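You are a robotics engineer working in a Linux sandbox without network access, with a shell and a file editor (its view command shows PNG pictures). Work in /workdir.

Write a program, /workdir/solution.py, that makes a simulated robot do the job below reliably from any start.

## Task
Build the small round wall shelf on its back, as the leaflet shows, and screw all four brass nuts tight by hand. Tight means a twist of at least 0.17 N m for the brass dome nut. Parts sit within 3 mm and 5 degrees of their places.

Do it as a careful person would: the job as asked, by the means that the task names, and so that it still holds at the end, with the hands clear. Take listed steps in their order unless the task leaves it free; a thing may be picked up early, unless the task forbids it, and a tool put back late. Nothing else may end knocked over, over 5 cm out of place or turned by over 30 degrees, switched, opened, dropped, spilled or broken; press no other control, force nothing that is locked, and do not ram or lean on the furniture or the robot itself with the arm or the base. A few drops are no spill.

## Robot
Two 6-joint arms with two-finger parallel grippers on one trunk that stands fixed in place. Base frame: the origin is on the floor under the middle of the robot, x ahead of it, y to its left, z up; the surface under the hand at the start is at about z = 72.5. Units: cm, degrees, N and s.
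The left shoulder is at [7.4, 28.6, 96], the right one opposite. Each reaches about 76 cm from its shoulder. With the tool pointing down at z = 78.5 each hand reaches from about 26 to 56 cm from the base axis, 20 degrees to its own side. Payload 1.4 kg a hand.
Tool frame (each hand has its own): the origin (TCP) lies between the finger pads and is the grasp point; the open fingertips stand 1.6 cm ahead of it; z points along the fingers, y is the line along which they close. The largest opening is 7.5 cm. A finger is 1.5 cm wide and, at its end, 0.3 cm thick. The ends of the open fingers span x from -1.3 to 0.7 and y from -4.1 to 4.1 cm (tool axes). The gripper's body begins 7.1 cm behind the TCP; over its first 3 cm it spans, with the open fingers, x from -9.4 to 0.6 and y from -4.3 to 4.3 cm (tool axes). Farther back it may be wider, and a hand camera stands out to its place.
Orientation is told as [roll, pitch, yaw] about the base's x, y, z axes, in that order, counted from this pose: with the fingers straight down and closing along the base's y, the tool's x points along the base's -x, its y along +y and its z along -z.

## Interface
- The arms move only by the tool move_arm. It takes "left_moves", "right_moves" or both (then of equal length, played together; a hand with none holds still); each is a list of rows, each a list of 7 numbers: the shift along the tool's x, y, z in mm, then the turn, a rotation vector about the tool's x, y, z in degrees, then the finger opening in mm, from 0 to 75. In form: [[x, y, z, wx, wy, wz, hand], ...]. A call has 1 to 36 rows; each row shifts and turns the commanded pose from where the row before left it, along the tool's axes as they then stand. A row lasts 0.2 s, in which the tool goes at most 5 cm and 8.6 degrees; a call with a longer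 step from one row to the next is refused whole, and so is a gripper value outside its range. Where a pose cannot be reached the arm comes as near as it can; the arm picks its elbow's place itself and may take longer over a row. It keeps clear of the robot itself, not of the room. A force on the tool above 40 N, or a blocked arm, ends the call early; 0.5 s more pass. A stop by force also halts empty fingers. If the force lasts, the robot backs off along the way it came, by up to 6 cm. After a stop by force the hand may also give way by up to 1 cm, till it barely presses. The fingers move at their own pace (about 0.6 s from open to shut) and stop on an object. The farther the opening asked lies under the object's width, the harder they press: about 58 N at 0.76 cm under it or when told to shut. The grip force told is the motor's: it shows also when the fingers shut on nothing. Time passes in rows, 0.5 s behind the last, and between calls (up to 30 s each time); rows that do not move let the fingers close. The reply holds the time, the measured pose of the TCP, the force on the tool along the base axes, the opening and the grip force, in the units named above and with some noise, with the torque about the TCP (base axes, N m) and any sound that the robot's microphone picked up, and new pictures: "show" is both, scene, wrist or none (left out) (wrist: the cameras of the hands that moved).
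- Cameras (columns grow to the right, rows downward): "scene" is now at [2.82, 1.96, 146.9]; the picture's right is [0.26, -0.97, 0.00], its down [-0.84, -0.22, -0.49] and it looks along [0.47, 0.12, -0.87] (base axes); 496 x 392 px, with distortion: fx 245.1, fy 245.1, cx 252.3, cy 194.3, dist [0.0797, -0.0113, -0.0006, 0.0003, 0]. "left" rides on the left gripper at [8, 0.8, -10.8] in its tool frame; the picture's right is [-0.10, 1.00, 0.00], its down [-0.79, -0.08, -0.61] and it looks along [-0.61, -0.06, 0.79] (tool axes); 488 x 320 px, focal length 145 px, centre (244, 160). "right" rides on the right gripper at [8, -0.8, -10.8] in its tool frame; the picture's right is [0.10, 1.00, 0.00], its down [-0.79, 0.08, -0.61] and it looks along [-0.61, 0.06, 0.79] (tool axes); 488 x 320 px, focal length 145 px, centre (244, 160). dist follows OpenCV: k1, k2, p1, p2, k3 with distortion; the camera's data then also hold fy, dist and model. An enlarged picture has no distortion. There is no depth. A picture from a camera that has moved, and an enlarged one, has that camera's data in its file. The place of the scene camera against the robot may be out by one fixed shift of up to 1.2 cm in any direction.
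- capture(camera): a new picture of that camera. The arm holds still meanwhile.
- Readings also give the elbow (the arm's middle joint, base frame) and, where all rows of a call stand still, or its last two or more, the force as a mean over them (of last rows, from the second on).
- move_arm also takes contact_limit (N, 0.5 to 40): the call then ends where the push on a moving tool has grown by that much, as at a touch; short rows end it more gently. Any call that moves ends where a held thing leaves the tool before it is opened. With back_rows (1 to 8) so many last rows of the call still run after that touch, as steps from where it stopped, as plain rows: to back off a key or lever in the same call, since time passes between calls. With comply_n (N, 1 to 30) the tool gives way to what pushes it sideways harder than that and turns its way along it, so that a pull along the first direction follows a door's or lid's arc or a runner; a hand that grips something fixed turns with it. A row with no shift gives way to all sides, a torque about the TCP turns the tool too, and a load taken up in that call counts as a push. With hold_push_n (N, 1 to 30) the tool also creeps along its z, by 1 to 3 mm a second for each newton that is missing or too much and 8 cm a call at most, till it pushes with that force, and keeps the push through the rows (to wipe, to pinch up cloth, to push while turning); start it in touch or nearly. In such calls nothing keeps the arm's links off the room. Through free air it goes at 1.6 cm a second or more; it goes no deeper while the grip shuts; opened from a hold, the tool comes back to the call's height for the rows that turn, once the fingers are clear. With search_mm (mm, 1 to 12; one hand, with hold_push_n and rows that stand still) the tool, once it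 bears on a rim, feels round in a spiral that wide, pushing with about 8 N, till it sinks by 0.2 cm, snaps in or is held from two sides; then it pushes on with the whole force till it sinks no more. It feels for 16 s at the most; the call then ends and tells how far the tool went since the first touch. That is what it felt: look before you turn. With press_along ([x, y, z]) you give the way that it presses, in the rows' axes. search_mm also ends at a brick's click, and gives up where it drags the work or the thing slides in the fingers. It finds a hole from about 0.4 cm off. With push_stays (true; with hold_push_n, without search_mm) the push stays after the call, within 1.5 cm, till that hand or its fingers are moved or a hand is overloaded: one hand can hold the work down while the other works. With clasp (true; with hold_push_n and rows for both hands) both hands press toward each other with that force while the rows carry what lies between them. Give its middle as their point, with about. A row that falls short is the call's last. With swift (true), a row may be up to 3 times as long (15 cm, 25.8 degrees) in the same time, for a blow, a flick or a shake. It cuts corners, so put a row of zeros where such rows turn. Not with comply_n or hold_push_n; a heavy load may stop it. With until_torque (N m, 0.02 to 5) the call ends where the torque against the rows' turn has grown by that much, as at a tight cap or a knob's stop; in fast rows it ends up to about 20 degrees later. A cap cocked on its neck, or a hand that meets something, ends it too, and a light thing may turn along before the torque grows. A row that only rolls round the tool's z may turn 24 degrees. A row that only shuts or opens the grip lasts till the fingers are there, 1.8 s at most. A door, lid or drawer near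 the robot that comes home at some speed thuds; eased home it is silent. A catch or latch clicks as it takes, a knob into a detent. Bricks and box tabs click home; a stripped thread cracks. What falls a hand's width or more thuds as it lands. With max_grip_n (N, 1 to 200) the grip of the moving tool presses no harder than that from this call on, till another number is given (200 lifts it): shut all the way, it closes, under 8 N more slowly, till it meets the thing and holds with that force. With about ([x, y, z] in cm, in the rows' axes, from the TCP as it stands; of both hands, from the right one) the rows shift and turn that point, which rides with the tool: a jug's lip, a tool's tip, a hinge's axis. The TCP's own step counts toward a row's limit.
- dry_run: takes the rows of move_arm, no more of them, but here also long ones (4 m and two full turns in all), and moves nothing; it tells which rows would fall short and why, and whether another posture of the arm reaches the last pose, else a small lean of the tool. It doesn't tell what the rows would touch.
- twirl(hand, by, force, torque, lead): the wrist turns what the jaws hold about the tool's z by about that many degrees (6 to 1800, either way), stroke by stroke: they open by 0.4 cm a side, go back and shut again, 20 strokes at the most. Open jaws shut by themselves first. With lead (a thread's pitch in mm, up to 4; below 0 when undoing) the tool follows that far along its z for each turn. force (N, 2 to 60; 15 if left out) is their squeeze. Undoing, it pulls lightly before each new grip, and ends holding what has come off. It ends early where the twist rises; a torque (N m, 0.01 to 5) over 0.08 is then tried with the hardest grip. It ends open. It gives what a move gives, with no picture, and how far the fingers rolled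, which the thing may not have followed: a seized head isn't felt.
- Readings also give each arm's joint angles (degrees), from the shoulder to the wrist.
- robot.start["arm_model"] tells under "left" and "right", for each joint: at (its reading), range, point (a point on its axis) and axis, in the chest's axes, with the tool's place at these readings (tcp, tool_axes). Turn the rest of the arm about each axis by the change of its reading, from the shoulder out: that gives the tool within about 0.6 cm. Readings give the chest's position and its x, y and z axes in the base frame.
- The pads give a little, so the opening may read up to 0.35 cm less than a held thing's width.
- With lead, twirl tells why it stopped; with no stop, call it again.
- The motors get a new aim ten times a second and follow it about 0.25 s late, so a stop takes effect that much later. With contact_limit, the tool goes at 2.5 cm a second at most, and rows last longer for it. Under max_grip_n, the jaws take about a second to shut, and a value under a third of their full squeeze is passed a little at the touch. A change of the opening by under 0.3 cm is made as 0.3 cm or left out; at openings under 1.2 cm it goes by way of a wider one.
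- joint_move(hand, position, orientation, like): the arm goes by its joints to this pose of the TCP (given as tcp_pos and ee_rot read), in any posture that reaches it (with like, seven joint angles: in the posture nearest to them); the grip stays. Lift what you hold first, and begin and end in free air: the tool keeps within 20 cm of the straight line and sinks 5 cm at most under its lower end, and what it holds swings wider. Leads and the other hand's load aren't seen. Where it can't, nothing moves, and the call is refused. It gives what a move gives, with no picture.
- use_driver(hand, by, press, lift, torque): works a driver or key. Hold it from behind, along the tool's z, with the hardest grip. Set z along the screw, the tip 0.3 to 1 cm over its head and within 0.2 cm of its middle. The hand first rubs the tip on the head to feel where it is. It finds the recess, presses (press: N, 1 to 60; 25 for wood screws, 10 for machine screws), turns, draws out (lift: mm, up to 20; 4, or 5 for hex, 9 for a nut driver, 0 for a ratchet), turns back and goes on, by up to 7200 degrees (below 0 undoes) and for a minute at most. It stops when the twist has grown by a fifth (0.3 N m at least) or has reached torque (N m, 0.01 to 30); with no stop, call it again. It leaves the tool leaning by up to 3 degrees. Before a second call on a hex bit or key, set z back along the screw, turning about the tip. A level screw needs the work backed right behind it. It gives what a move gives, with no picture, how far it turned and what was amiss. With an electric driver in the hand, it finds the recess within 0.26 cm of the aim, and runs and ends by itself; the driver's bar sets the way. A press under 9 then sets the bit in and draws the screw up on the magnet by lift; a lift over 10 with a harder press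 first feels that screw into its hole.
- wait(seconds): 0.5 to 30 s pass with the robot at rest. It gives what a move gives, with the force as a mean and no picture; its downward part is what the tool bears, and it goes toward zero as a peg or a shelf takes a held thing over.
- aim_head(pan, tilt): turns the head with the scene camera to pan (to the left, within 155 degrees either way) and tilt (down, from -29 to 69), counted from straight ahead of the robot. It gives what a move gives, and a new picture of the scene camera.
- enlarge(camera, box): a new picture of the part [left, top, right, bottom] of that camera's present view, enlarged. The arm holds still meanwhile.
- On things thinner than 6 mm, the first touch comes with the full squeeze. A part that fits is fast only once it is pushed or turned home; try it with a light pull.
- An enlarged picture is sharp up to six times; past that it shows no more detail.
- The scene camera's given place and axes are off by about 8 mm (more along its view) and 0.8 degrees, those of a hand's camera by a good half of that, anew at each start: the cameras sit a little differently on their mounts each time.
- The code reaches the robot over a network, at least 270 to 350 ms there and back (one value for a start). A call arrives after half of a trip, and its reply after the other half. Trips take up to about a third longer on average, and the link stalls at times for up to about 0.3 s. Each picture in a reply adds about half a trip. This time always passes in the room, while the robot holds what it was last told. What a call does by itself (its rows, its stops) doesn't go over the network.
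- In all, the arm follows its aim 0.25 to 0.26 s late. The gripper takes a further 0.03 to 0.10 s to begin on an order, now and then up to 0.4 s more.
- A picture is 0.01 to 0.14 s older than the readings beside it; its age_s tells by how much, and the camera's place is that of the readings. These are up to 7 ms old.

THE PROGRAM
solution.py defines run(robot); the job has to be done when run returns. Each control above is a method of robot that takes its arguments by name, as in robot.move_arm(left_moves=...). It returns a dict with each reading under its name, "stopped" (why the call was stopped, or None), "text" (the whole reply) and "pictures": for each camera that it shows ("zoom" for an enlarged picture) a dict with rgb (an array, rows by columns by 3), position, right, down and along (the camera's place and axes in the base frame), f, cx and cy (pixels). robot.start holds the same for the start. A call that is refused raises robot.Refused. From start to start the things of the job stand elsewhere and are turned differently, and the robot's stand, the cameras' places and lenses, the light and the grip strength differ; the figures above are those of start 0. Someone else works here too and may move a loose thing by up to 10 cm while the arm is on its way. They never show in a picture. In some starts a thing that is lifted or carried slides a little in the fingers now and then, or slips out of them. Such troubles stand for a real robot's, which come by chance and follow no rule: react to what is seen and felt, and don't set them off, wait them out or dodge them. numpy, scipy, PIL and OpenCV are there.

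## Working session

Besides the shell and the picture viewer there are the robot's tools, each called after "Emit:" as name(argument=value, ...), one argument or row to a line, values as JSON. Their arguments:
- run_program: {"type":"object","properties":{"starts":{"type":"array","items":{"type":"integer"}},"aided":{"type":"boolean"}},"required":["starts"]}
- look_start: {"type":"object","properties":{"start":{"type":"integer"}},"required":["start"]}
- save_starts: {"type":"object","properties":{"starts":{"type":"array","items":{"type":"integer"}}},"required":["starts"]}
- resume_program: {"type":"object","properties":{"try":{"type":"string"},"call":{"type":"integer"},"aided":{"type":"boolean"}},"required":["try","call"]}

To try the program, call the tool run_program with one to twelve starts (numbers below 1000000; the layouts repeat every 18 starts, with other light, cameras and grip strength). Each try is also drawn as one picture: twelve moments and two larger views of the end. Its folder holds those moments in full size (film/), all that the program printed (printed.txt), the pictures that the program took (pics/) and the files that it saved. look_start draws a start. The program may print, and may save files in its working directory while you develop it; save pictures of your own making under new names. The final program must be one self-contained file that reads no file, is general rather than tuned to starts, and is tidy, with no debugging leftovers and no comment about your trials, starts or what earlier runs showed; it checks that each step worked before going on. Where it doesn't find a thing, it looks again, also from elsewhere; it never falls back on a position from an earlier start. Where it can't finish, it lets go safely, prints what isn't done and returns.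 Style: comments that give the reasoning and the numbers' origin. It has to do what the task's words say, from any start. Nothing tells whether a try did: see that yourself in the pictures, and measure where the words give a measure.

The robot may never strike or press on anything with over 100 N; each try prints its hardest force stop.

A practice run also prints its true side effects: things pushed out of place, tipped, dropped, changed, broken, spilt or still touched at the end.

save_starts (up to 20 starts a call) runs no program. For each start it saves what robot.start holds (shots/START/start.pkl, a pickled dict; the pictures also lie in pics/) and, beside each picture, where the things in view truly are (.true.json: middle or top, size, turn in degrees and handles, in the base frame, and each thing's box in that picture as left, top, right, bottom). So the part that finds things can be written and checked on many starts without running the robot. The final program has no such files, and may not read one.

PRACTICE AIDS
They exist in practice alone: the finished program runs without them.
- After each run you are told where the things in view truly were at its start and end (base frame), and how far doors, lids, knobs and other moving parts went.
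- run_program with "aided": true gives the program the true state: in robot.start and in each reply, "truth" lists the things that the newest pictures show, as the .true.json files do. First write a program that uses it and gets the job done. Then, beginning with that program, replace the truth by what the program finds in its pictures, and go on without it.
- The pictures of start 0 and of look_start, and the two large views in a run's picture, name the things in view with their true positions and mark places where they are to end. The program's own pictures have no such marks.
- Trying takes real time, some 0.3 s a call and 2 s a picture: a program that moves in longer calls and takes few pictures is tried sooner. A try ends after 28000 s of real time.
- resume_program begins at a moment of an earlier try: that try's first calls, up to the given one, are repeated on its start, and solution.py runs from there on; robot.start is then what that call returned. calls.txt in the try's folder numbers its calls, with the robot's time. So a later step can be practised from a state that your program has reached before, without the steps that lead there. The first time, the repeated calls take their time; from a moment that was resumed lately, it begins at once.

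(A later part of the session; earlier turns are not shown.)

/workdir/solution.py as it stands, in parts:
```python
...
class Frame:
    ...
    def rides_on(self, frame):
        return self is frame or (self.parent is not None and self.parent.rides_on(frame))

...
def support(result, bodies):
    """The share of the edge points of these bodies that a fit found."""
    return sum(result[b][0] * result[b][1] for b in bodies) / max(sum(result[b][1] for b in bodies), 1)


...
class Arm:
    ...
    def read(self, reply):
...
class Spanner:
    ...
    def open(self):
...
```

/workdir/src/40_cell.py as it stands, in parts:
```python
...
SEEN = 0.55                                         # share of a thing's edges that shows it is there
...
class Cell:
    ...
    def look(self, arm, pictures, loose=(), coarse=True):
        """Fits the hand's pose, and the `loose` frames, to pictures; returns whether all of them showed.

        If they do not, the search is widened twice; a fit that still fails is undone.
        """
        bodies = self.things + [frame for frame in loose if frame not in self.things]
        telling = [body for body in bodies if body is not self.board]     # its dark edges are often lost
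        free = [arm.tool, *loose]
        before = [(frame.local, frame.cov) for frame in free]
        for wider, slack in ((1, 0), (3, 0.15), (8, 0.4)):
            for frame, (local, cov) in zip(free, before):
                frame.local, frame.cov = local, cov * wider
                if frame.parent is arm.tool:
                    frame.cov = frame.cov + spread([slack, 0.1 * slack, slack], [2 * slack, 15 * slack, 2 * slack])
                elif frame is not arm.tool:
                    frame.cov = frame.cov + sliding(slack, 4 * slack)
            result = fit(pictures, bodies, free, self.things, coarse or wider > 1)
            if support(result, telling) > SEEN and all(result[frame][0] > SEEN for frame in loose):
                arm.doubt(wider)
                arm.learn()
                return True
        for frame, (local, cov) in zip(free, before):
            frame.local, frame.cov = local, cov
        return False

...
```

```bash
cd /workdir; cat src/50_job.py
```

```text
# ---------------------------------------------------------------- putting parts on the rods

# How closely a part is lined up (three shifts, three turns), and the pushes (N) that it gets in turn.
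# The holes leave 0.08 cm all round; the front hoop is snug for its first few millimetres.
FITS = {"plank": ((0.04, 0.04, 0.22, 0.8, 0.8, 0.2), (0, 2, 4)),
        "spacer": ((0.035, 0.035, 0.22, 2, 2, 8), (0, 2, 4)),
        "hoop": ((0.04, 0.04, 0.22, 0.6, 0.6, 0.2), (4, 8, 12, 16)),
        "nut": ((0.035, 0.035, 0.22, 1.5, 1.5, 8), (2, 3.5, 5))}
COCKED = 0.9        # one hole so much deeper than another is 2.5 degrees; at 4.5 a plank wedges
SEATED = 0.15       # twice the scatter of a height taken from pictures


class Fitter(Picker):
    """Threads held parts on to the rods."""

    def watch(self, arm, part, coarse=True):
        """Finds where a part at the hand is against the hoop, from the hand's camera and the head's."""
        part.cov = part.cov + spread([0.03, 0.01, 0.03], [0.1, 0.2, 0.1])
        self.hoop.cov = self.hoop.cov + sliding(0.02, 0.05)
        points = outline_points(part, self.hoop)
        if isinstance(part, SmallPart):
            pictures = [self.photo(arm, [part.centre - Z], 4.5), self.photo(None, [part.centre], 1)]
            pictures += [self.photo(arm, points, 1)] if coarse else []
        else:
            pictures = [self.photo(arm, points, 1), self.photo(None, points, 1)]
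        if not self.look(arm, pictures, [part, self.hoop], coarse):
            raise Trouble("the part or the back hoop is not where it was")

    def entry(self, part, seat, depth=0.0):
        """The hand's pose that has the held part over its seat, its underside so far below the rods' tips."""
        return self.hoop.T @ shifted(seat, (ROD_TOP - depth - seat[2, 3]) * Z) @ inverse(part.local)

    @staticmethod
    def depths(part):
        """How far each of a part's holes has come down over its rod's tip."""
        return BOARD_Z + ROD_TOP - apply(part.T, part.shape.holes)[:, 2]

    def bring_over(self, arm, seat):
        def above(lift):
            q = arm.solve(self.entry(part, seat, -0.7))
            if q is None:
                raise Trouble("a rod is out of reach")
            return q - lift * SHOULDER

        part = arm.held
        self.travel(arm, above(2))
        part.cov = part.cov + spread([0.1, 0.05, 0.1], [0.5, 0.7, 0.5])
        self.watch(arm, part)
        # A rock of every joint both ways finds the middles of their dead bands under this load.
        for goal in (above(1.2) + 1.5 * np.array([1, -1, -1, -1, 1, 1]), above(1.2)):
            arm.follow(arm.ramp(arm.q, goal))

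    def line_up(self, arm, seat, tolerance, depth):
        """Sets the part a little above a depth on the rods, so that the shoulder alone will take it past."""
        def settle(tries):
            return arm.settle(self.entry(arm.held, seat, depth), tolerance, arm.held.local[:3, 3], 0.45, tries)

        looks, tries = (2, 3) if depth else (5, 7)      # on the rods there is less to choose
        for _ in range(looks):
            settle(tries)
            self.watch(arm, arm.held, False)
            if settle(0) < 1.4:
                break
        note('pre', arm.miss(self.entry(arm.held, seat, depth), arm.held.local[:3, 3], 0.45)[0] / [1, 1, 1, DEG, DEG, DEG], 'bias', arm.bias)  #D

    def lower(self, arm, seat, depth, enough, pushes, straight):
        """Lowers the part toward a depth, pushing harder each time; returns whether it got far `enough`, and level."""
        part = arm.held
        for push in pushes:
            if straight:
                path = arm.line(self.entry(part, seat, depth), 0.7)
                self.hoop.cov = self.hoop.cov + sliding(0.05, 0.2)
            else:
                step = (self.depths(part).mean() - depth) / arm.jacobian(arm.q, part.T[:3, 3])[2, 1] * SHOULDER
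                path = [arm.q + step * k / 4 for k in range(1, 5)]
            arm.follow(path, free=False, push=push)
            self.watch(arm, part, straight)
            depths = self.depths(part)
            note('SLIDE' if straight else 'DIP', 'to %.1f push %.0f' % (depth, push), depths, 'rel', twist_between(self.entry(part, seat) @ part.local, part.T)[[0, 1, 3, 4, 5]] / [1, 1, DEG, DEG, DEG], 'lack', path[-1] - arm.q)  #D
            if np.ptp(depths) > COCKED:
                return False
            if depths.min() > enough:
                return True
        return False

    def put_on_rods(self, arm, seat, kind):
        """Threads the held part on and slides it down to a seat. Where it hangs up, it is lifted and lined up anew."""
        self.bring_over(arm, seat)
        (tolerance, pushes), way = FITS[kind], ROD_TOP - seat[2, 3]
        snag, snags = 0.0, 0        # the first thing to get past is the rods' tips
        while snags < 8:
            if snag is None:
                # Short steps till it is well on: up to there, a hole that hangs up lets the part cock.
                depth, enough = reached + (0.9 if reached < 2 else 4), reached + 0.25
            else:
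                self.line_up(arm, seat, tolerance, snag)
                depth, enough = snag + 0.9, snag + 0.3
            went = self.lower(arm, seat, min(depth, way + 0.35), min(enough, way - SEATED), pushes, snag is None)
            reached, snag = self.depths(arm.held).min(), None
            if reached > way - SEATED:
                return
            if not went:
                snag, snags = (reached if reached > 0.2 else 0.0), snags + 1
                note('SNAG', snag)  #D
                arm.follow(arm.line(self.entry(arm.held, seat, snag - 0.55), 0.4), free=False)
                self.watch(arm, arm.held)
        raise Trouble("it does not go on")

    def leave_on_hoop(self, arm, seat, opening):
        """Lets go, and checks that the part lies on its seat; one that hangs above it is shaken down."""
        part = arm.held
        arm.let_go(opening)
        part.parent, part.local = self.hoop, seat
        self.things += [] if part in self.things else [part]
        for _ in range(3):
            part.cov = spread([0.04, 0.04, 0.4], 0.3)
            self.watch(arm, part)
            note('LEFT', twist_between(seat, part.local) / [1, 1, 1, DEG, DEG, DEG])  #D
            if part.local[2, 3] < seat[2, 3] + 2 * SEATED:
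                part.local = seat
                return
            arm.set_opening(0)
            arm.set_opening(opening)
        raise Trouble("it does not sit on its seat")

    # ---- the planks and the front hoop

    def choose_grip(self, arm, part, seat, options, opening):
        """The cheapest of some hand poses, in a big part's frame, that serve both where it lies and at its seat.

        Also returns how far short of the seat to let go: a hand that leans far would meet a rod.
        """
        def surcharge(option):
            grip, short = option
            poses = [shifted(self.hoop.T @ seat @ grip, lift * Z) for lift in (short, ROD_TOP + 0.7 - seat[2, 3])]
            if (any(clearance(apply(T, rest), others) < 0.6 for T in (part.T @ grip, *poses))
                    or clearance(apply(grip, rest), part.shape.solids) < 0.7
                    or clearance(apply(part.T @ grip, tips), others + self.board.solids()) < 0.1):
                return None
            strains = arm.strain([part.T @ grip]), arm.strain(poses)
            return None if None in strains else sum(strains)

        others = self.near_obstacles(part)
        tips, rest = np.split(gripper_points(opening, arm.camera.local), [TIP_POINTS])
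        options = [(cost + 12 * short, (grip, short)) for cost, grip in options for short in (0, 0.8, 1.6)]
        cost, option = cheapest(options, surcharge)
        if option is None:
            raise Trouble("no grip on it is in reach")
        note('grip %.0f' % cost, option[1], option[0][:3, 3], option[0][:3, 2], arm.solve(part.T @ option[0]))  #D
        return option

    def take(self, arm, part, seat, options, opening, width, weight, middle):
        """Picks up a big part, looking again on the way down; returns the pose at which to let go of it."""
        def see(doubt):
            part.cov = doubt
            if not self.look(arm, [self.photo(arm, outline_points(part), 4)], [part]):
                raise Trouble("it is not where it was")

        arm.opening = opening
        for height in (9.0, 4.5):
            grip, short = self.choose_grip(arm, part, seat, options, opening - 1)
            self.travel(arm, arm.solve(shifted(part.T @ grip, height * Z)))
            see(sliding(0.05, 0.1))
        arm.settle(shifted(part.T @ grip, height * Z), (0.4, 0.4, 0.6, 2, 2, 2))
        arm.follow(arm.line(part.T @ grip))
        see(sliding(0.05, 0.1))
        arm.settle(part.T @ grip, (0.15, 0.2, 0.25, 0.7, 0.7, 0.7))
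        if not arm.grip(part, width, weight, middle):
            raise Trouble("the fingers missed it")
        see(part.cov)
        arm.lift(4, 0.8)
        see(spread([0.1, 0.03, 0.1], [0.3, 1.5, 0.3]))
        note('grip is', twist_between(inverse(grip), part.local) / [1, 1, 1, DEG, DEG, DEG])  #D
        return shifted(seat, short * Z)

    def fit_plank(self, bar):
        arm, plank, seat = self.right, self.planks[bar], pose([BAR_X[bar], 0, PLANK_SEAT])
        # A plank is the same either way round: its own y is taken to point away from the arm.
        if (plank.T[:3, 3] - arm.pivots[0]) @ plank.T[:3, 1] < 0:
            plank.local = plank.local @ upright(np.zeros(3), 180)
        options = []        # as upright, as deep and as near the middle as reach allows
        for lean in range(10, 76, 5):
            # The gripper's body has to stay above the plank's edge.
            depth = min(2.2, 7.1 * np.cos(lean * DEG) - 0.6 * np.sin(lean * DEG) - 1.4)
            options += [(lean + 3 * offset - 8 * depth, pose([0, -offset, PLANK_HIGH - depth], hand_axes(90, lean)))
                        for offset in (0, 2, 4, 6, 8)]
        release = self.take(arm, plank, seat, options, 4.5, PLANK_THICK, PLANK_WEIGHT[bar], PLANK_HIGH / 2 * Z)
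        self.put_on_rods(arm, release, "plank")
        self.leave_on_hoop(arm, seat, 4.5)

    def fit_front_hoop(self):
        arm, seat, options = self.nearest_arm(self.front.T[:3, 3]), pose(FRONT_SEAT * Z), []
        # Across a bar, near its middle, with the fingertips reaching past it where there is room.
        for x, y, tip, yaw, lean in itertools.product(BAR_X, (0, -2.5, 2.5), (-0.45, 0.25), (-90, 90), range(-10, 36, 5)):
            R = hand_axes(yaw, lean)
            options.append((abs(x) + 3 * abs(y) + 30 * tip + abs(lean - 15) / 2, pose([x, y, tip] - R @ tip_corner(lean), R)))
        self.take(arm, self.front, seat, options, 4.5, 2 * BAR_HALF, HOOP_WEIGHT, np.zeros(3))
        self.put_on_rods(arm, seat, "hoop")
        self.leave_on_hoop(arm, seat, 4.0)

    # ---- spacers and nuts

    def stances(self, arm, part):
        """For each lean that serves for a small part on its rod: a cost, the best yaw and the range of yaws round it."""
        def strain(yaw, lean):
            poses = [small_grip(part, part.centre + lift * Z, yaw, lean) for lift in (0, self.depths(part)[0] + 1)]
            clear = arm.may_reach(poses[0]) and all(
                clearance(apply(T, points), obstacles) > 0.7 and clearance(apply(T, points), [PLATE]) > 2 for T in poses)
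            cost = arm.strain(poses) if clear else None
            return np.inf if cost is None else cost

        points = gripper_points(2 * part.radius + 2 * FINGER_PLAY, arm.camera.local)[TIP_POINTS:]
        obstacles, swings, found = self.near_obstacles(None), np.arange(-90, 91, 15), {}
        yaws = arm.bearing(part.centre)[0] + swings
        for lean in range(0, max(LEANS) + 1, 5):
            strains = np.array([strain(yaw, lean) for yaw in yaws])
            costs = strains + abs(swings) / 4 + abs(lean - 20) / 2
            low = high = best = costs.argmin()
            while low > 0 and strains[low - 1] < strains[best] + 20:
                low -= 1
            while high < len(yaws) - 1 and strains[high + 1] < strains[best] + 20:
                high += 1
            # A nut takes six turns, so short strokes are dear.
            strokes = 2200 / max(yaws[high] - yaws[low], 1) if part.kind == "nut" else 0
            found[lean] = costs[best] + strokes, yaws[best], (yaws[high], yaws[low])
        least = min(cost for cost, *_ in found.values())
        return {lean: stance for lean, stance in found.items() if stance[0] < least + 15}

    def fetch_for_rod(self, kind, rod, height):
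        """Picks up a part for a rod; returns the arm, its lean and its stance at the rod."""
        arm = self.nearest_arm(apply(self.hoop.T, [0, 40 * rod[1], 0]))
        stances = self.stances(arm, SmallPart(kind, self.hoop.T @ pose(rod_foot(rod) + height * Z)))
        note('stances', arm.side, rod, {k: (round(c), round(y), round(r[0] - r[1])) for k, (c, y, r) in stances.items()})  #D
        if not stances:
            raise Trouble("its rod is out of reach")
        lean = self.fetch(arm, kind, {lean: stance[0] for lean, stance in stances.items()}).lean
        return arm, lean, stances[lean]

    def round_seat(self, arm, rod, height, yaw, lean):
        """The seat of the round part in this hand, turned to suit the hand's yaw."""
        turned = hand_axes(yaw, lean) @ arm.held.local[:3, :3]
        return upright(rod_foot(rod) + height * Z, heading(turned) - heading(self.hoop.T))

    def fit_spacer(self, rod):
        arm, lean, (_, yaw, _) = self.fetch_for_rod("spacer", rod, SPACER_SEAT)
        seat = self.round_seat(arm, rod, SPACER_SEAT, yaw, lean)
        self.put_on_rods(arm, seat, "spacer")
        self.leave_on_hoop(arm, seat, 2 * (SPACER_RADIUS + FINGER_PLAY))
```

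```bash
cd /workdir; cat src/60_nuts.py src/70_run.py dev/s1.py dev/build.py; cat dev/n.sh; ls dev
```

```text
# ---------------------------------------------------------------- screwing the nuts on

PITCH = 0.1                 # an M6 thread
THREAD_START = 0.27         # how deep a nut sits on the rod's tip before it is turned
FREE_RUN = 1700             # degrees that a nut surely runs free: 5.3 mm of thread are 1900
TIGHT = 0.40                # N m as read; less the wrist's friction (0.06), twice the 0.17 asked for
NUT_OPENING = 4.2


class Spanner:
    """A hand that swings round a rod to turn its nut. It leans, so the whole arm takes part."""

    def __init__(self, cell, arm, rod, lean, stroke):
        self.cell, self.arm, self.rod, self.lean, (self.first, self.last) = cell, arm, rod, lean, stroke
        self.nut, self.turned = arm.held, 0.0
        self.hold = inverse(self.nut_at(self.yaw())) @ arm.tool.T

    def yaw(self):
        middle = (self.first + self.last) / 2
        return middle + wrapped(np.arctan2(-self.arm.tool.T[0, 1], self.arm.tool.T[1, 1]) / DEG - middle)

    def nut_at(self, yaw):
        """The nut's pose, as far down as the strokes have brought it, turned to a yaw."""
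        height = max(NUT_SEAT, ROD_TOP - THREAD_START - PITCH * self.turned / 360)
        return upright(apply(self.cell.hoop.T, rod_foot(self.rod) + height * Z), yaw)

    def swing(self, end, step, **options):
        """Swings to a yaw, `step` degrees a row; returns whether nothing stopped the hand."""
        path = [self.arm.q]
        for yaw in np.linspace(self.yaw(), end, int(abs(end - self.yaw()) / step) + 2)[1:]:
            q = self.arm.solve(self.nut_at(yaw) @ self.hold, path[-1])
            path += [] if q is None else [q]
        return self.arm.follow(path[1:] or path, **options)

    def look(self):
        """Checks that the nut is on its rod; returns the gap under it."""
        self.nut.parent, self.nut.local = self.cell.hoop, inverse(self.cell.hoop.T) @ self.nut_at(0)
        self.nut.cov = spread([0.02, 0.02, 0.15], 0.3)
        self.cell.watch(self.arm, self.nut)
        note('NUT turned %.0f gap %.2f' % (self.turned, self.nut.local[2, 3] - NUT_SEAT), 'hand off', twist_between(self.nut_at(self.yaw()) @ self.hold, self.arm.tool.T)[:3])  #D
        return self.nut.local[2, 3] - NUT_SEAT

    def open(self):
        if self.arm.held is not None:
            self.arm.let_go(NUT_OPENING)
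            self.cell.things.append(self.nut)
            # From now on the fingertips keep 3 mm above the hoop.
            self.hold = small_grip(self.nut, (NUT_SIDE / 2 + 0.15) * Z, 0, self.lean)
        else:
            self.arm.let_go(NUT_OPENING)

    def come_back(self):
        """Returns from afar to a nut that has been begun."""
        self.arm.opening = NUT_OPENING
        goal = self.nut_at(self.first) @ self.hold
        self.cell.travel(self.arm, self.arm.solve(shifted(goal, 3 * Z)))
        self.look()
        self.arm.follow(self.arm.line(self.nut_at(self.first) @ self.hold, 0.8))

    def new_grip(self, look):
        self.open()
        self.swing(self.first, 17, swift=True)
        for attempt in range(3):
            if look or attempt:
                self.look()
            self.arm.settle(self.nut_at(self.first) @ self.hold, (0.25, 0.25, 0.18, 2, 2, 8), FINGERTIP * Z, tries=3)
            self.arm.set_opening(0)
            if abs(self.arm.width - 2 * NUT_RADIUS) < PAD_GIVE:
                return
            self.open()
        raise Trouble("the fingers miss the nut")

    def stroke(self):
        """Turns the nut clockwise by one stroke; returns whether it ran free."""
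        before = self.yaw()
        if self.turned + before - self.last < FREE_RUN:
            # A light push during the first turn makes the thread take.
            free = self.swing(self.last, 17, swift=True, free=False, push=2 * (self.turned < 360))
        else:
            free = self.swing(self.last, 7.5, free=False, until_torque=0.12)
        self.turned += before - self.yaw()
        return free and self.yaw() < self.last + 4

    def tighten(self):
        """Turns on in small steps; returns whether the twist rose to TIGHT before the stroke's end."""
        before, tight = self.yaw(), False
        for yaw in np.arange(before - 5, max(before - 50, self.last), -4):
            q = self.arm.solve(self.nut_at(yaw) @ self.hold, self.arm.q)
            if q is None or not self.arm.play([self.arm.resting(q)] * 3):
                break
            # The motors' torque also shows friction; the soft wrist's trailing has to bear it out.
            trailing = (self.yaw() - yaw) * STIFFNESS[5]
            note('TWIST %.0f Mz %.2f trailing %.2f' % (before - self.yaw(), self.arm.moment[2], trailing), 'w', self.arm.width)  #D
            tight = self.arm.moment[2] > TIGHT and trailing > 0.75 * TIGHT
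            if tight:
                break
        self.turned += before - self.yaw()
        return tight

    def screw_down(self):
        """Runs the nut down and tightens it, and leaves the fingers open round it."""
        free = True
        for count in range(70):
            if self.arm.held is None:
                self.new_grip(look=count % 4 == 1)
            if free:
                free = self.stroke()
            if not free and self.yaw() > self.last + 25:
                if self.tighten():
                    break
                free = self.arm.moment[2] < TIGHT / 2
            self.open()
            if self.turned > 2.5 * FREE_RUN:
                raise Trouble("the nut turns without getting tight")
        else:
            raise Trouble("the nut does not get tight")
        self.open()
        if self.look() > 2 * SEATED:
            raise Trouble("the nut is stuck above the hoop")


# ---------------------------------------------------------------- the job

class Job(Fitter):

    def __init__(self, robot):
        super().__init__(robot)
        self.spanners = {}      # for the nuts that have been begun

    def prepare(self):
        for arm in self.arms:
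            arm.follow(arm.ramp(arm.q, PARKED, 4.0))
            arm.jump(PARKED)
            arm.bias[:] = 0
            if not self.calibrate_camera(arm):
                raise Trouble(f"the {arm.side} camera does not show its fingers")
        self.survey()
        for arm in self.arms:
            self.calibrate_arm(arm)

    def fit_nut(self, rod):
        if rod in self.spanners:
            self.spanners[rod].come_back()
        else:
            arm, lean, (_, _, stroke) = self.fetch_for_rod("nut", rod, NUT_SEAT)
            self.put_on_rods(arm, self.round_seat(arm, rod, ROD_TOP - THREAD_START - 0.05, stroke[0], lean), "nut")
            self.spanners[rod] = Spanner(self, arm, rod, lean, stroke)
        self.spanners[rod].screw_down()

    def steps(self):
        """The leaflet's steps. Far rods come first, as the hand leans over the near ones."""
        names = {rod: f"{('far', 'near')[rod[0]]} {'left' if rod[1] > 0 else 'right'}" for rod in RODS}
        rods = sorted(RODS, key=lambda rod: rod[1])
        return [("the long plank", self.fit_plank, 0), ("the short plank", self.fit_plank, 1),
                *((f"the {names[rod]} spacer", self.fit_spacer, rod) for rod in rods),
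                ("the front hoop", self.fit_front_hoop),
                *((f"the {names[rod]} nut", self.fit_nut, rod) for rod in rods)]

    def clear_hands(self):
        """Puts down what the hands hold, where it was taken from, and parks them."""
        for arm in self.arms:
            if arm.held is not None:
                self.put_back(arm)
            elif arm.opening == 0:
                arm.let_go(4.5)
            self.park(arm)

    def put_back(self, arm):
        part = arm.held
        try:
            self.travel(arm, arm.solve(shifted(arm.taken_from @ inverse(part.local), 4.5 * Z)))
            self.look(arm, [self.photo(arm, outline_points(part), 4)], [part])
            arm.settle(shifted(arm.taken_from @ inverse(part.local), 4 * Z), (0.2, 0.2, 0.5, 1, 1, 1), part.local[:3, 3])
            arm.follow(arm.line(arm.taken_from @ inverse(part.local), 0.7), free=False)
        except Dropped:
            pass
        arm.let_go(max(4.5, arm.width + 1))

    def build(self, done=0):
        """Does the steps in their order, each with three more tries; returns the names of those left undone."""
        steps = self.steps()
        for number, (name, action, *arguments) in list(enumerate(steps))[done:]:
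            for attempt in range(4):
                try:
                    if attempt:
                        self.clear_hands()
                        self.find_again()
                    action(*arguments)
                    break
                except (Trouble, self.robot.Refused) as trouble:
                    print(f"{name}: {trouble}")
                    note('TROUBLE', name, repr(trouble))  #D
            else:
                return [name for name, *_ in steps[number:]]
            self.done = number + 1; checkpoint(self, name)  #D
        return []
def dev_run(robot, j):
    if j is None:
        j = Job(robot); j.prepare(); j.done = 0; checkpoint(j, 'survey')
    left = j.build(j.done)
    j.clear_hands(); j.photo(None, outline_points(j.hoop, j.front)); print('LEFT', left)
"""build.py [script.py [checkpoint.pkl]] : dev build;  build.py final : the clean program"""
import sys,glob,base64,zlib,re
src=''.join(open(f).read() for f in sorted(glob.glob('/workdir/src/*.py')))
if sys.argv[1]=='final':
    src=''.join(l for l in src.splitlines(True) if not l.rstrip().endswith('#D'))
else:
    src+=open('/workdir/dev/harness.py').read()+open(sys.argv[1]).read()
    if len(sys.argv)>2: src+='\n_CK=%r\n'%['/workdir/'+f for f in sys.argv[2:]]
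compile(src,'solution.py','exec');open('/workdir/solution.py','w').write(src)
#!/bin/bash
# n.sh run [pattern-to-drop] : condensed notes
grep -v -e 'step ' -e ' fit0' -e '  settle' -e ' travel ' -e ' loose ' -e stances runs/$1/notes.txt | cut -c1-${2:-170}
arm0.py
base.py
build.py
cal.pkl
cal.py
cal2.py
cal3.py
col.py
fing.py
g.pkl
geo.py
geo2.py
geo3.py
geo4.py
harness.py
kin.py
lib.py
m.png
m2.png
mont.py
n.sh
p1.py
pm.py
reach.py
s1.py
s2.py
t1.py
t_plan.py
t_spots.py
vis0.py
```

```bash
cd /workdir; cat dev/harness.py; cat dev/lib.py
```

```text
# ======== DEV HARNESS
import pickle as _pk, time as _time, io as _io, os as _os, traceback as _tb, base64 as _b64, zlib as _zl
np.set_printoptions(precision=2, suppress=True, linewidth=200)
class _P(_pk.Pickler):
    def persistent_id(s, o):
        if isinstance(o, _Robot): return 'robot'
        if isinstance(o, type) and globals().get(o.__name__) is o and o.__module__ == Frame.__module__: return 'class:' + o.__name__
    def reducer_override(s, o):
        if type(o).__module__ == Frame.__module__ and not isinstance(o, type) and hasattr(o, '__dict__') and not callable(o):
            d = dict(o.__dict__)
            if isinstance(o, Picture): d['image'] = cv2.imencode('.png', o.image.astype(np.uint8))[1]
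            return object.__new__, (type(o),), d
        return NotImplemented
class _U(_pk.Unpickler):
    robot = None
    def persistent_load(s, k): return s.robot if k == 'robot' else globals()[k[6:]]
def _dumps(o):
    b = _io.BytesIO(); _P(b, 4).dump(o); return b.getvalue()
def _loads(b, robot=None):
    u = _U(_io.BytesIO(b)); u.robot = robot; return u.load()
def _thaw(p):
    if p.image.ndim < 3: p.image = cv2.imdecode(p.image, 1).astype(np.float32)
    return p
def _overlay(pictures, bodies, others, before=None):
    ims = []
    for p in pictures:
        im = cv2.resize(p.image.astype(np.uint8)[..., ::-1], None, fx=2, fy=2, interpolation=cv2.INTER_CUBIC)
        for o in outlines([p], bodies, others):
            _, px, n = o.place(); off, st = p.nearest_edges(px, n, 2)
            for u, d, s in zip(px, off, st):
                cv2.circle(im, (int(round((u[0] * 2 + .5) * 4)), int(round((u[1] * 2 + .5) * 4))), 4, (0, 255, 0) if abs(d) < 1 and s > 3.5 else (0, 0, 255), -1, cv2.LINE_AA, 2)
        ims.append(np.pad(im, ((0, 784 - im.shape[0]), (0, 0), (0, 0))))
    return np.hstack(ims)
class _Robot:
    def __init__(s, r, calls=0):
        s.r = r; s.start = r.start; s.Refused = r.Refused; s.calls = calls; s.t = r.start.get('t', 0); s.truth = r.start.get('truth'); s.log = open('calls.log', 'a'); s.last = r.start
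    def __getattr__(s, k):
        f = getattr(s.r, k)
        def g(**a):
            s.calls += 1; r = f(**a); s.t = r.get('t', s.t)
            if 't' in r: s.last = r
            if r.get('truth'): s.truth = r['truth']
            s.log.write('#%d %s %s\n%s\n' % (s.calls, k, {x: (len(v) if 'moves' in x else v) for x, v in a.items()}, r['text'])); s.log.flush()
            return r
        return g
_T0 = _time.time(); _R = None; _nfit = [0]; _fit = fit; _SAVE = True
def note(*a):
    with open('notes.txt', 'a') as f: print('[%d %.0fs %.0f]' % (_R.calls, _R.t, _time.time() - _T0) if _R else '', *a, file=f)
def fit(pictures, bodies, free, others=(), coarse=True):
    if not _SAVE: return _fit(pictures, bodies, free, others, coarse)
    _nfit[0] += 1; name = 'fit%04d_%03d' % (_R.calls if _R else 0, _nfit[0])
    open(name + '.pkl', 'wb').write(_dumps((pictures, bodies, free, list(others), coarse)))
    before = [f.local for f in free]; t = _time.process_time()
    r = _fit(pictures, bodies, free, others, coarse)
    note(name, '%.1fs' % (_time.process_time() - t), ' '.join('%.2f/%d' % r[b] for b in bodies if r[b][1]), '|', *[twist_between(b, f.local) / [1, 1, 1, DEG, DEG, DEG] for b, f in zip(before, free)][:3])
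    cv2.imwrite(name + '.jpg', _overlay(pictures, bodies, others), [1, 85])
    return r
_photo = Cell.photo
def _photo2(self, *a, **k):
    p = _photo(self, *a, **k); open('pic%04d.pkl' % _R.calls, 'wb').write(_dumps(p)); return p
Cell.photo = _photo2
def dlog(a, path, way, cmd, free):
    if _R: _pk.dump((a.side, path[0], path[-1], way, cmd, a.q, a.load_torque(a.q), a.load, free, path[max(0, len(path) - 5)]), open('follow.pkl', 'ab'))
def checkpoint(job, name):
    open('ck%04d.pkl' % _R.calls, 'wb').write(_dumps((job, _R.calls))); note('CHECKPOINT', name)
def truth(word):
    t = _R.truth or []
    return [(x['centre'], x['yaw'], x['tilt']) for x in (t['things'] if isinstance(t, dict) else t) if word in x['name']]
_CK = None
def run(robot):
    global _R
    _R = _Robot(robot); job = None
    if _CK:
        def dist(c): return sum(abs(a.q - np.array(robot.start[a.side + '_joint angles'])[a.JOINTS]).sum() for a in c[0].arms)
        job, _R.calls = min((_loads(open(f, 'rb').read(), _R) for f in _CK), key=dist); note('RESUMED %.2f' % dist((job, 0)))
        if 'upgrade' in globals(): upgrade(job)
    try: dev_run(_R, job)
    except Exception: print(_tb.format_exc()); note(_tb.format_exc())
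import glob,sys,os
exec(''.join(open(f).read() for f in sorted(glob.glob('/workdir/src/*.py')))+open('/workdir/dev/harness.py').read())
_SAVE=False
def note(*a): print(*a)
def load(f):
    o=_loads(open(f,'rb').read())
    if isinstance(o,Picture): _thaw(o)
    elif 'fit' in os.path.basename(f): [_thaw(p) for p in o[0]]
    return o
```

View /workdir/start0/pics/000_scene.png

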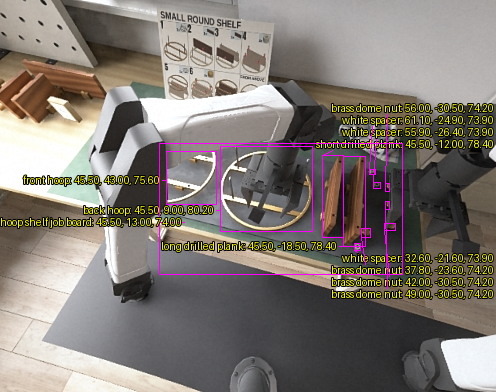

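```bash
cd /workdir; ls /tmp/src_bak_025; sed -n '/def watch/,/def entry/p' /tmp/src_bak_025/50_job.py; diff <(sed -n '/def look/,/---- the first/p' /tmp/src_bak_025/40_cell.py) <(sed -n '/def look/,/---- the first/p' src/40_cell.py); python3 -m pyflakes solution.py 2>&1 | head; grep -h ' fit0' runs/024_start16/notes.txt | tail -12 | cut -c1-200
```

```text
10_geometry.py
20_vision.py
30_arm.py
40_cell.py
45_small.py
50_job.py
    def watch(self, arm, part, coarse=False):
        """Where the held part is against the hoop, from the hand's camera and the head's."""
        part.cov = part.cov + spread([0.03, 0.01, 0.03], [0.1, 0.2, 0.1])
        self.hoop.cov = self.hoop.cov + sliding(0.02, 0.05)
        points = outline_points(part, self.hoop)
        if isinstance(part, SmallPart):
            pictures = [self.photo(arm, [part.centre - Z], 4.5), self.photo(None, [part.centre], 1)]
            pictures += [self.photo(arm, points, 1)] if coarse else []
        else:
            pictures = [self.photo(arm, points, 1), self.photo(None, points, 1)]
        return self.look(arm, pictures, [part, self.hoop], coarse=coarse)

    def entry(self, part, seat):
python3.13: No module named pyflakes
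[387 649s 299] fit0387_012 0.3s 0.79/340 0.91/642 0.21/38 0.78/143 0.90/83 0.79/194 1.00/25 0.90/20 0.74/39 | [ 0.   -0.   -0.05 -0.1  -0.04 -0.03] [ 0.07  0.02 -0.07 -0.02  0.04  0.01] [-0.   -0.01 -
[394 668s 330] fit0394_013 0.3s 0.78/341 0.90/635 0.25/36 0.81/146 0.89/85 0.77/190 1.00/19 0.85/20 0.73/41 | [ 0.03 -0.04 -0.02 -0.08 -0.03 -0.06] [ 0.12 -0.06  0.05 -0.17 -0.17  0.07] [ 0.    0.   -
[401 688s 363] fit0401_014 0.3s 0.80/341 0.91/644 0.14/37 0.75/141 0.85/84 0.80/194 0.96/25 0.90/20 0.81/42 | [ 0.02 -0.02 -0.04 -0.08 -0.   -0.03] [ 0.07  0.05 -0.01  0.02 -0.09 -0.01] [-0.02 -0.01 -
[408 709s 396] fit0408_015 0.3s 0.81/342 0.90/636 0.11/35 0.73/143 0.78/82 0.78/192 0.96/25 0.90/20 0.68/41 | [-0.05  0.04 -0.03 -0.05 -0.01  0.09] [ 0.07  0.02 -0.05 -0.04 -0.3   0.02] [-0.01 -0.01 -
[415 729s 429] fit0415_016 0.3s 0.81/336 0.90/625 0.27/33 0.79/141 0.90/78 0.77/192 1.00/25 0.90/20 0.85/39 | [ 0.01 -0.   -0.02  0.01  0.01 -0.08] [ 0.1  -0.03  0.06 -0.05 -0.31  0.02] [-0.    0.   -
[422 748s 462] fit0422_017 0.3s 0.81/333 0.91/639 0.18/38 0.79/141 0.80/84 0.80/188 1.00/19 0.90/20 0.70/44 | [ 0.01 -0.04 -0.   -0.09 -0.07 -0.05] [ 0.16  0.01 -0.07  0.16 -0.1  -0.06] [-0.   -0.01 -
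[429 766s 496] fit0429_018 0.3s 0.79/369 0.89/638 0.24/37 0.78/143 0.84/77 0.72/197 1.00/20 0.95/20 0.71/41 | [-0.02  0.03 -0.02  0.   -0.01  0.03] [ 0.03  0.06  0.01 -0.24 -0.    0.1 ] [ 0.    0.    
[436 784s 533] fit0436_019 0.3s 0.80/334 0.89/617 0.22/36 0.81/143 0.80/80 0.77/188 1.00/19 1.00/20 0.71/38 | [ 0.    0.   -0.01  0.01  0.   -0.04] [ 0.12 -0.03  0.03  0.25 -0.07 -0.1 ] [ 0.  0. -0.  
[443 802s 571] fit0443_020 0.3s 0.78/361 0.89/618 0.39/36 0.77/141 0.85/68 0.74/191 1.00/25 0.90/20 0.70/37 | [-0.02  0.01 -0.03 -0.03  0.    0.01] [ 0.06  0.09 -0.07 -0.03 -0.11  0.01] [-0.01 -0.   -
[451 822s 608] fit0451_021 0.3s 0.78/359 0.89/632 0.46/37 0.78/141 0.82/84 0.75/193 1.00/20 0.95/20 0.89/38 | [ 0.04 -0.02 -0.03 -0.03  0.   -0.06] [ 0.14 -0.    0.06 -0.26 -0.24  0.1 ] [ 0.01  0.01  
[458 841s 644] fit0458_022 0.3s 0.80/360 0.88/599 0.06/36 0.81/141 0.93/68 0.77/188 1.00/20 0.95/20 0.71/38 | [ 0.01 -0.01 -0.02 -0.    0.01 -0.08] [ 0.05  0.08 -0.06  0.14 -0.12 -0.05] [-0.01 -0.01 -
[465 858s 679] fit0465_023 0.3s 0.78/358 0.89/619 0.12/34 0.77/143 0.82/83 0.77/192 1.00/20 0.95/20 0.68/40 | [-0.01 -0.01 -0.02 -0.03  0.01 -0.01] [ 0.1  -0.01 -0.   -0.18 -0.1   0.07] [ 0.01  0.   -
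```

```bash
cd /workdir; grep -h ' fit0' runs/019_start0/notes.txt | tail -30 | cut -c1-150; ls runs/019_start0/ck* runs/02*/ck*
```

```text
[453 777s 1048] fit0453_171 0.6s 0.80/1386 0.65/92 0.71/649 0.83/46 0.59/51 0.55/222 0.67/768 0.91/112 | [ 0.04  0.02 -0.04  0.07 -0.    0.02] [-0.   
[457 790s 1063] fit0457_172 0.2s 0.81/64 0.95/1129 0.46/127 0.80/119 0.17/6 | [ 0.14 -0.36 -0.37 -1.17 -0.14 -0.95] [ 0.   -0.06  0.    0.   -0.    0.
[459 794s 1067] fit0459_173 0.2s 1.00/7 0.95/1047 0.38/90 0.78/136 | [ 0.05  0.02 -0.11 -0.05 -0.01  0.15] [ 0.01 -0.04  0.   -0.   -0.   -0.07]
[461 797s 1069] fit0461_174 0.2s 0.96/794 0.23/78 0.83/142 | [ 0.07  0.03 -0.03 -0.05 -0.04  0.05] [ 0.   -0.01  0.    0.   -0.    0.  ]
[463 800s 1075] fit0463_175 0.2s 0.96/763 0.31/85 0.84/109 | [ 0.03 -0.01  0.02  0.   -0.05 -0.01] [ 0.02 -0.06 -0.    0.08  0.07 -0.1 ]
[466 804s 1083] fit0466_176 0.4s 1.00/53 0.94/1924 0.49/205 0.85/288 0.67/27 | [-0.2   0.05 -0.08 -0.    0.37  0.12] [ 0.04  0.    0.    0.   -0.19  0
[469 811s 1091] fit0469_177 0.5s 0.76/1063 0.75/61 0.80/15 0.89/1431 0.36/104 0.95/121 0.48/288 0.81/263 0.94/84 0.92/48 1.00/4 | [-0.19 -0.06 -0.15  
[480 828s 1110] fit0480_178 0.3s 0.80/1002 0.90/21 1.00/5 0.89/1416 0.43/92 1.00/77 0.49/322 0.78/181 0.87/90 0.91/34 | [-0.02 -0.04 -0.04  0.05 -0.  
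[485 834s 1117] fit0485_179 0.3s 0.79/1021 0.73/30 1.00/6 0.90/1406 0.44/91 0.92/83 0.50/323 0.79/187 0.88/90 0.97/31 | [ 0.03  0.06 -0.01  0.02 -0.01
[491 842s 1126] fit0491_180 0.3s 0.79/1008 0.85/27 1.00/5 0.88/1412 0.32/93 0.92/89 0.46/321 0.79/184 0.87/90 0.94/31 | [ 0.01  0.04 -0.03  0.04  0.02
[494 846s 1136] fit0494_181 0.3s 0.80/988 0.88/8 0.89/1409 0.20/85 1.00/20 0.49/327 0.84/174 0.90/89 0.93/29 | [ 0.01 -0.04  0.03 -0.04 -0.05 -0.03] [
[499 852s 1151] fit0499_182 0.3s 0.79/1029 0.81/27 1.00/6 0.90/1401 0.46/93 0.92/83 0.50/322 0.81/188 0.93/90 1.00/33 | [-0.02  0.05 -0.04  0.05  0.09
[502 856s 1159] fit0502_183 0.3s 0.81/978 0.83/6 0.90/1400 0.17/88 0.98/43 0.49/324 0.83/177 0.94/78 0.90/29 | [ 0.05 -0.02  0.05 -0.05 -0.12  0.01] [
[511 869s 1186] fit0511_184 0.3s 0.78/1003 0.67/12 0.67/3 0.91/1400 0.30/90 0.90/82 0.48/321 0.89/180 0.89/91 1.00/27 | [-0.03 -0.05 -0.08  0.05  0.11
[518 879s 1196] fit0518_185 0.3s 0.78/1014 0.91/23 0.80/5 0.89/1427 0.24/95 0.93/90 0.47/320 0.89/185 0.90/90 0.91/32 | [-0.01  0.05 -0.04  0.05  0.08
[521 883s 1204] fit0521_186 0.3s 0.82/991 1.00/6 0.90/1427 0.31/88 0.95/22 0.49/325 0.83/148 0.97/88 0.74/31 1.00/3 | [ 0.05 -0.01  0.05 -0.06 -0.1   
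[527 891s 1224] fit0527_187 0.3s 0.79/1020 0.81/26 1.00/6 0.89/1424 0.40/95 0.93/84 0.47/320 0.85/186 0.91/90 0.97/33 | [-0.01  0.02 -0.04  0.03  0.06
[530 895s 1233] fit0530_188 0.3s 0.81/995 0.83/6 0.89/1430 0.30/88 0.95/21 0.49/326 0.86/178 0.95/88 0.78/32 | [ 0.01 -0.03  0.03 -0.02 -0.05 -0.02] [
[540 909s 1276] fit0540_189 0.3s 0.79/995 0.88/17 1.00/4 0.87/1431 0.40/95 0.97/77 0.50/323 0.83/178 0.88/91 0.94/32 | [-0.04  0.03 -0.06  0.02  0.11 
[549 921s 1314] fit0549_190 0.3s 0.79/998 0.64/28 1.00/5 0.86/1409 0.27/94 0.88/78 0.46/324 0.86/177 0.91/89 0.97/30 | [-0.03  0.01 -0.03 -0.03  0.09 
[558 934s 1334] fit0558_191 0.3s 0.78/1025 0.63/52 1.00/4 0.89/1380 0.28/83 0.94/103 0.48/315 0.83/231 0.94/89 0.90/29 0.24/17 | [ 0.03  0.02 -0.09  0
[567 946s 1349] fit0567_192 0.3s 0.78/1006 0.69/32 1.00/6 0.89/1377 0.34/89 0.88/69 0.48/318 0.83/173 0.90/89 0.96/25 | [-0.04 -0.   -0.03  0.02  0.06
[570 950s 1358] fit0570_193 0.3s 0.81/968 0.67/6 0.89/1380 0.28/87 0.97/40 0.46/318 0.74/111 0.94/80 0.88/17 0.67/3 | [ 0.08  0.01  0.08 -0.05 -0.17  
[576 958s 1375] fit0576_194 0.3s 0.80/992 0.92/12 0.90/1372 0.28/88 0.93/72 0.50/321 0.81/152 0.93/91 0.95/21 | [-0.04 -0.01 -0.07  0.04  0.1  -0.02] 
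[583 967s 1385] fit0583_195 0.3s 0.79/1006 0.85/26 0.90/1366 0.36/89 0.89/73 0.48/317 0.83/172 0.93/89 0.95/21 | [-0.03  0.03 -0.04  0.06  0.07  0.03]
[586 971s 1393] fit0586_196 0.3s 0.80/971 0.67/6 0.90/1374 0.23/87 1.00/16 0.47/318 0.80/113 0.94/70 0.85/13 | [ 0.06 -0.02  0.08 -0.09 -0.15  0.01] [
[593 981s 1411] fit0593_197 0.3s 0.79/989 0.78/18 0.90/1359 0.30/87 0.88/69 0.49/318 0.82/141 0.93/89 0.86/14 | [-0.02  0.04 -0.08  0.06  0.1   0.08] 
[596 985s 1420] fit0596_198 0.3s 0.80/976 1.00/6 0.90/1371 0.21/82 1.00/16 0.46/320 0.78/108 0.95/75 0.85/13 | [ 0.06 -0.01  0.07 -0.07 -0.15  0.01] [
[600 990s 1434] fit0600_199 0.3s 0.80/990 0.92/12 0.90/1364 0.24/89 0.90/72 0.46/322 0.85/147 0.95/91 0.93/14 | [-0.03  0.02 -0.06  0.07  0.1   0.  ] 
[603 994s 1444] fit0603_200 0.3s 0.81/963 0.67/6 0.89/1360 0.13/89 0.95/37 0.49/318 0.74/108 0.99/74 0.83/12 1.00/5 | [ 0.03 -0.01  0.04 -0.04 -0.07 -
runs/019_start0/ck0026.pkl
runs/019_start0/ck0066.pkl
runs/019_start0/ck0234.pkl
runs/019_start0/ck0281.pkl
runs/019_start0/ck0336.pkl
runs/019_start0/ck0396.pkl
runs/019_start0/ck0455.pkl
runs/020_start16/ck0286.pkl
runs/020_start16/ck0312.pkl
runs/020_start16/ck0345.pkl
runs/021_start16/ck0308.pkl
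runs/023_start16/ck0316.pkl
runs/023_start16/ck0331.pkl
runs/023_start16/ck0342.pkl
runs/023_start16/ck0348.pkl
runs/024_start16/ck0469.pkl
runs/025_start16/ck0415.pkl
```

```bash
cd /workdir; python3 - <<'E'
import re
p='src/40_cell.py'; s=open(p).read()
s=s.replace("""            if support(result, telling) > SEEN and all(result[frame][0] > SEEN for frame in loose):
""","""            groups = [telling] + [[body for body in bodies if body.rides_on(frame)] for frame in loose]
            if all(support(result, group) > SEEN for group in groups):
""")
open(p,'w').write(s)
E
python3 dev/build.py dev/s1.py; python3 - <<'E'
import ast,builtins
src=open('/workdir/solution.py').read(); t=ast.parse(src)
# crude undefined-name check
import symtable
st=symtable.symtable(src,'s','exec'); g={s.get_name() for s in st.get_symbols() if s.is_assigned() or s.is_imported() or s.is_namespace()}
def walk(s):
    for y in s.get_symbols():
        if y.is_global() and y.is_referenced() and y.get_name() not in g and not hasattr(builtins,y.get_name()): print('undefined',s.get_name(),y.get_name())
    for c in s.get_children(): walk(c)
walk(st)
attrs={n.attr for n in ast.walk(t) if isinstance(n,ast.Attribute) and isinstance(n.ctx,ast.Store)}|{n.name for n in ast.walk(t) if isinstance(n,ast.FunctionDef)}
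print({n.attr for n in ast.walk(t) if isinstance(n,ast.Attribute) and isinstance(n.value,ast.Name) and n.value.id in('self','arm','part','grip') and n.attr not in attrs})
E
```

```text
undefined run upgrade
{'mean', 'JOINTS'}
```

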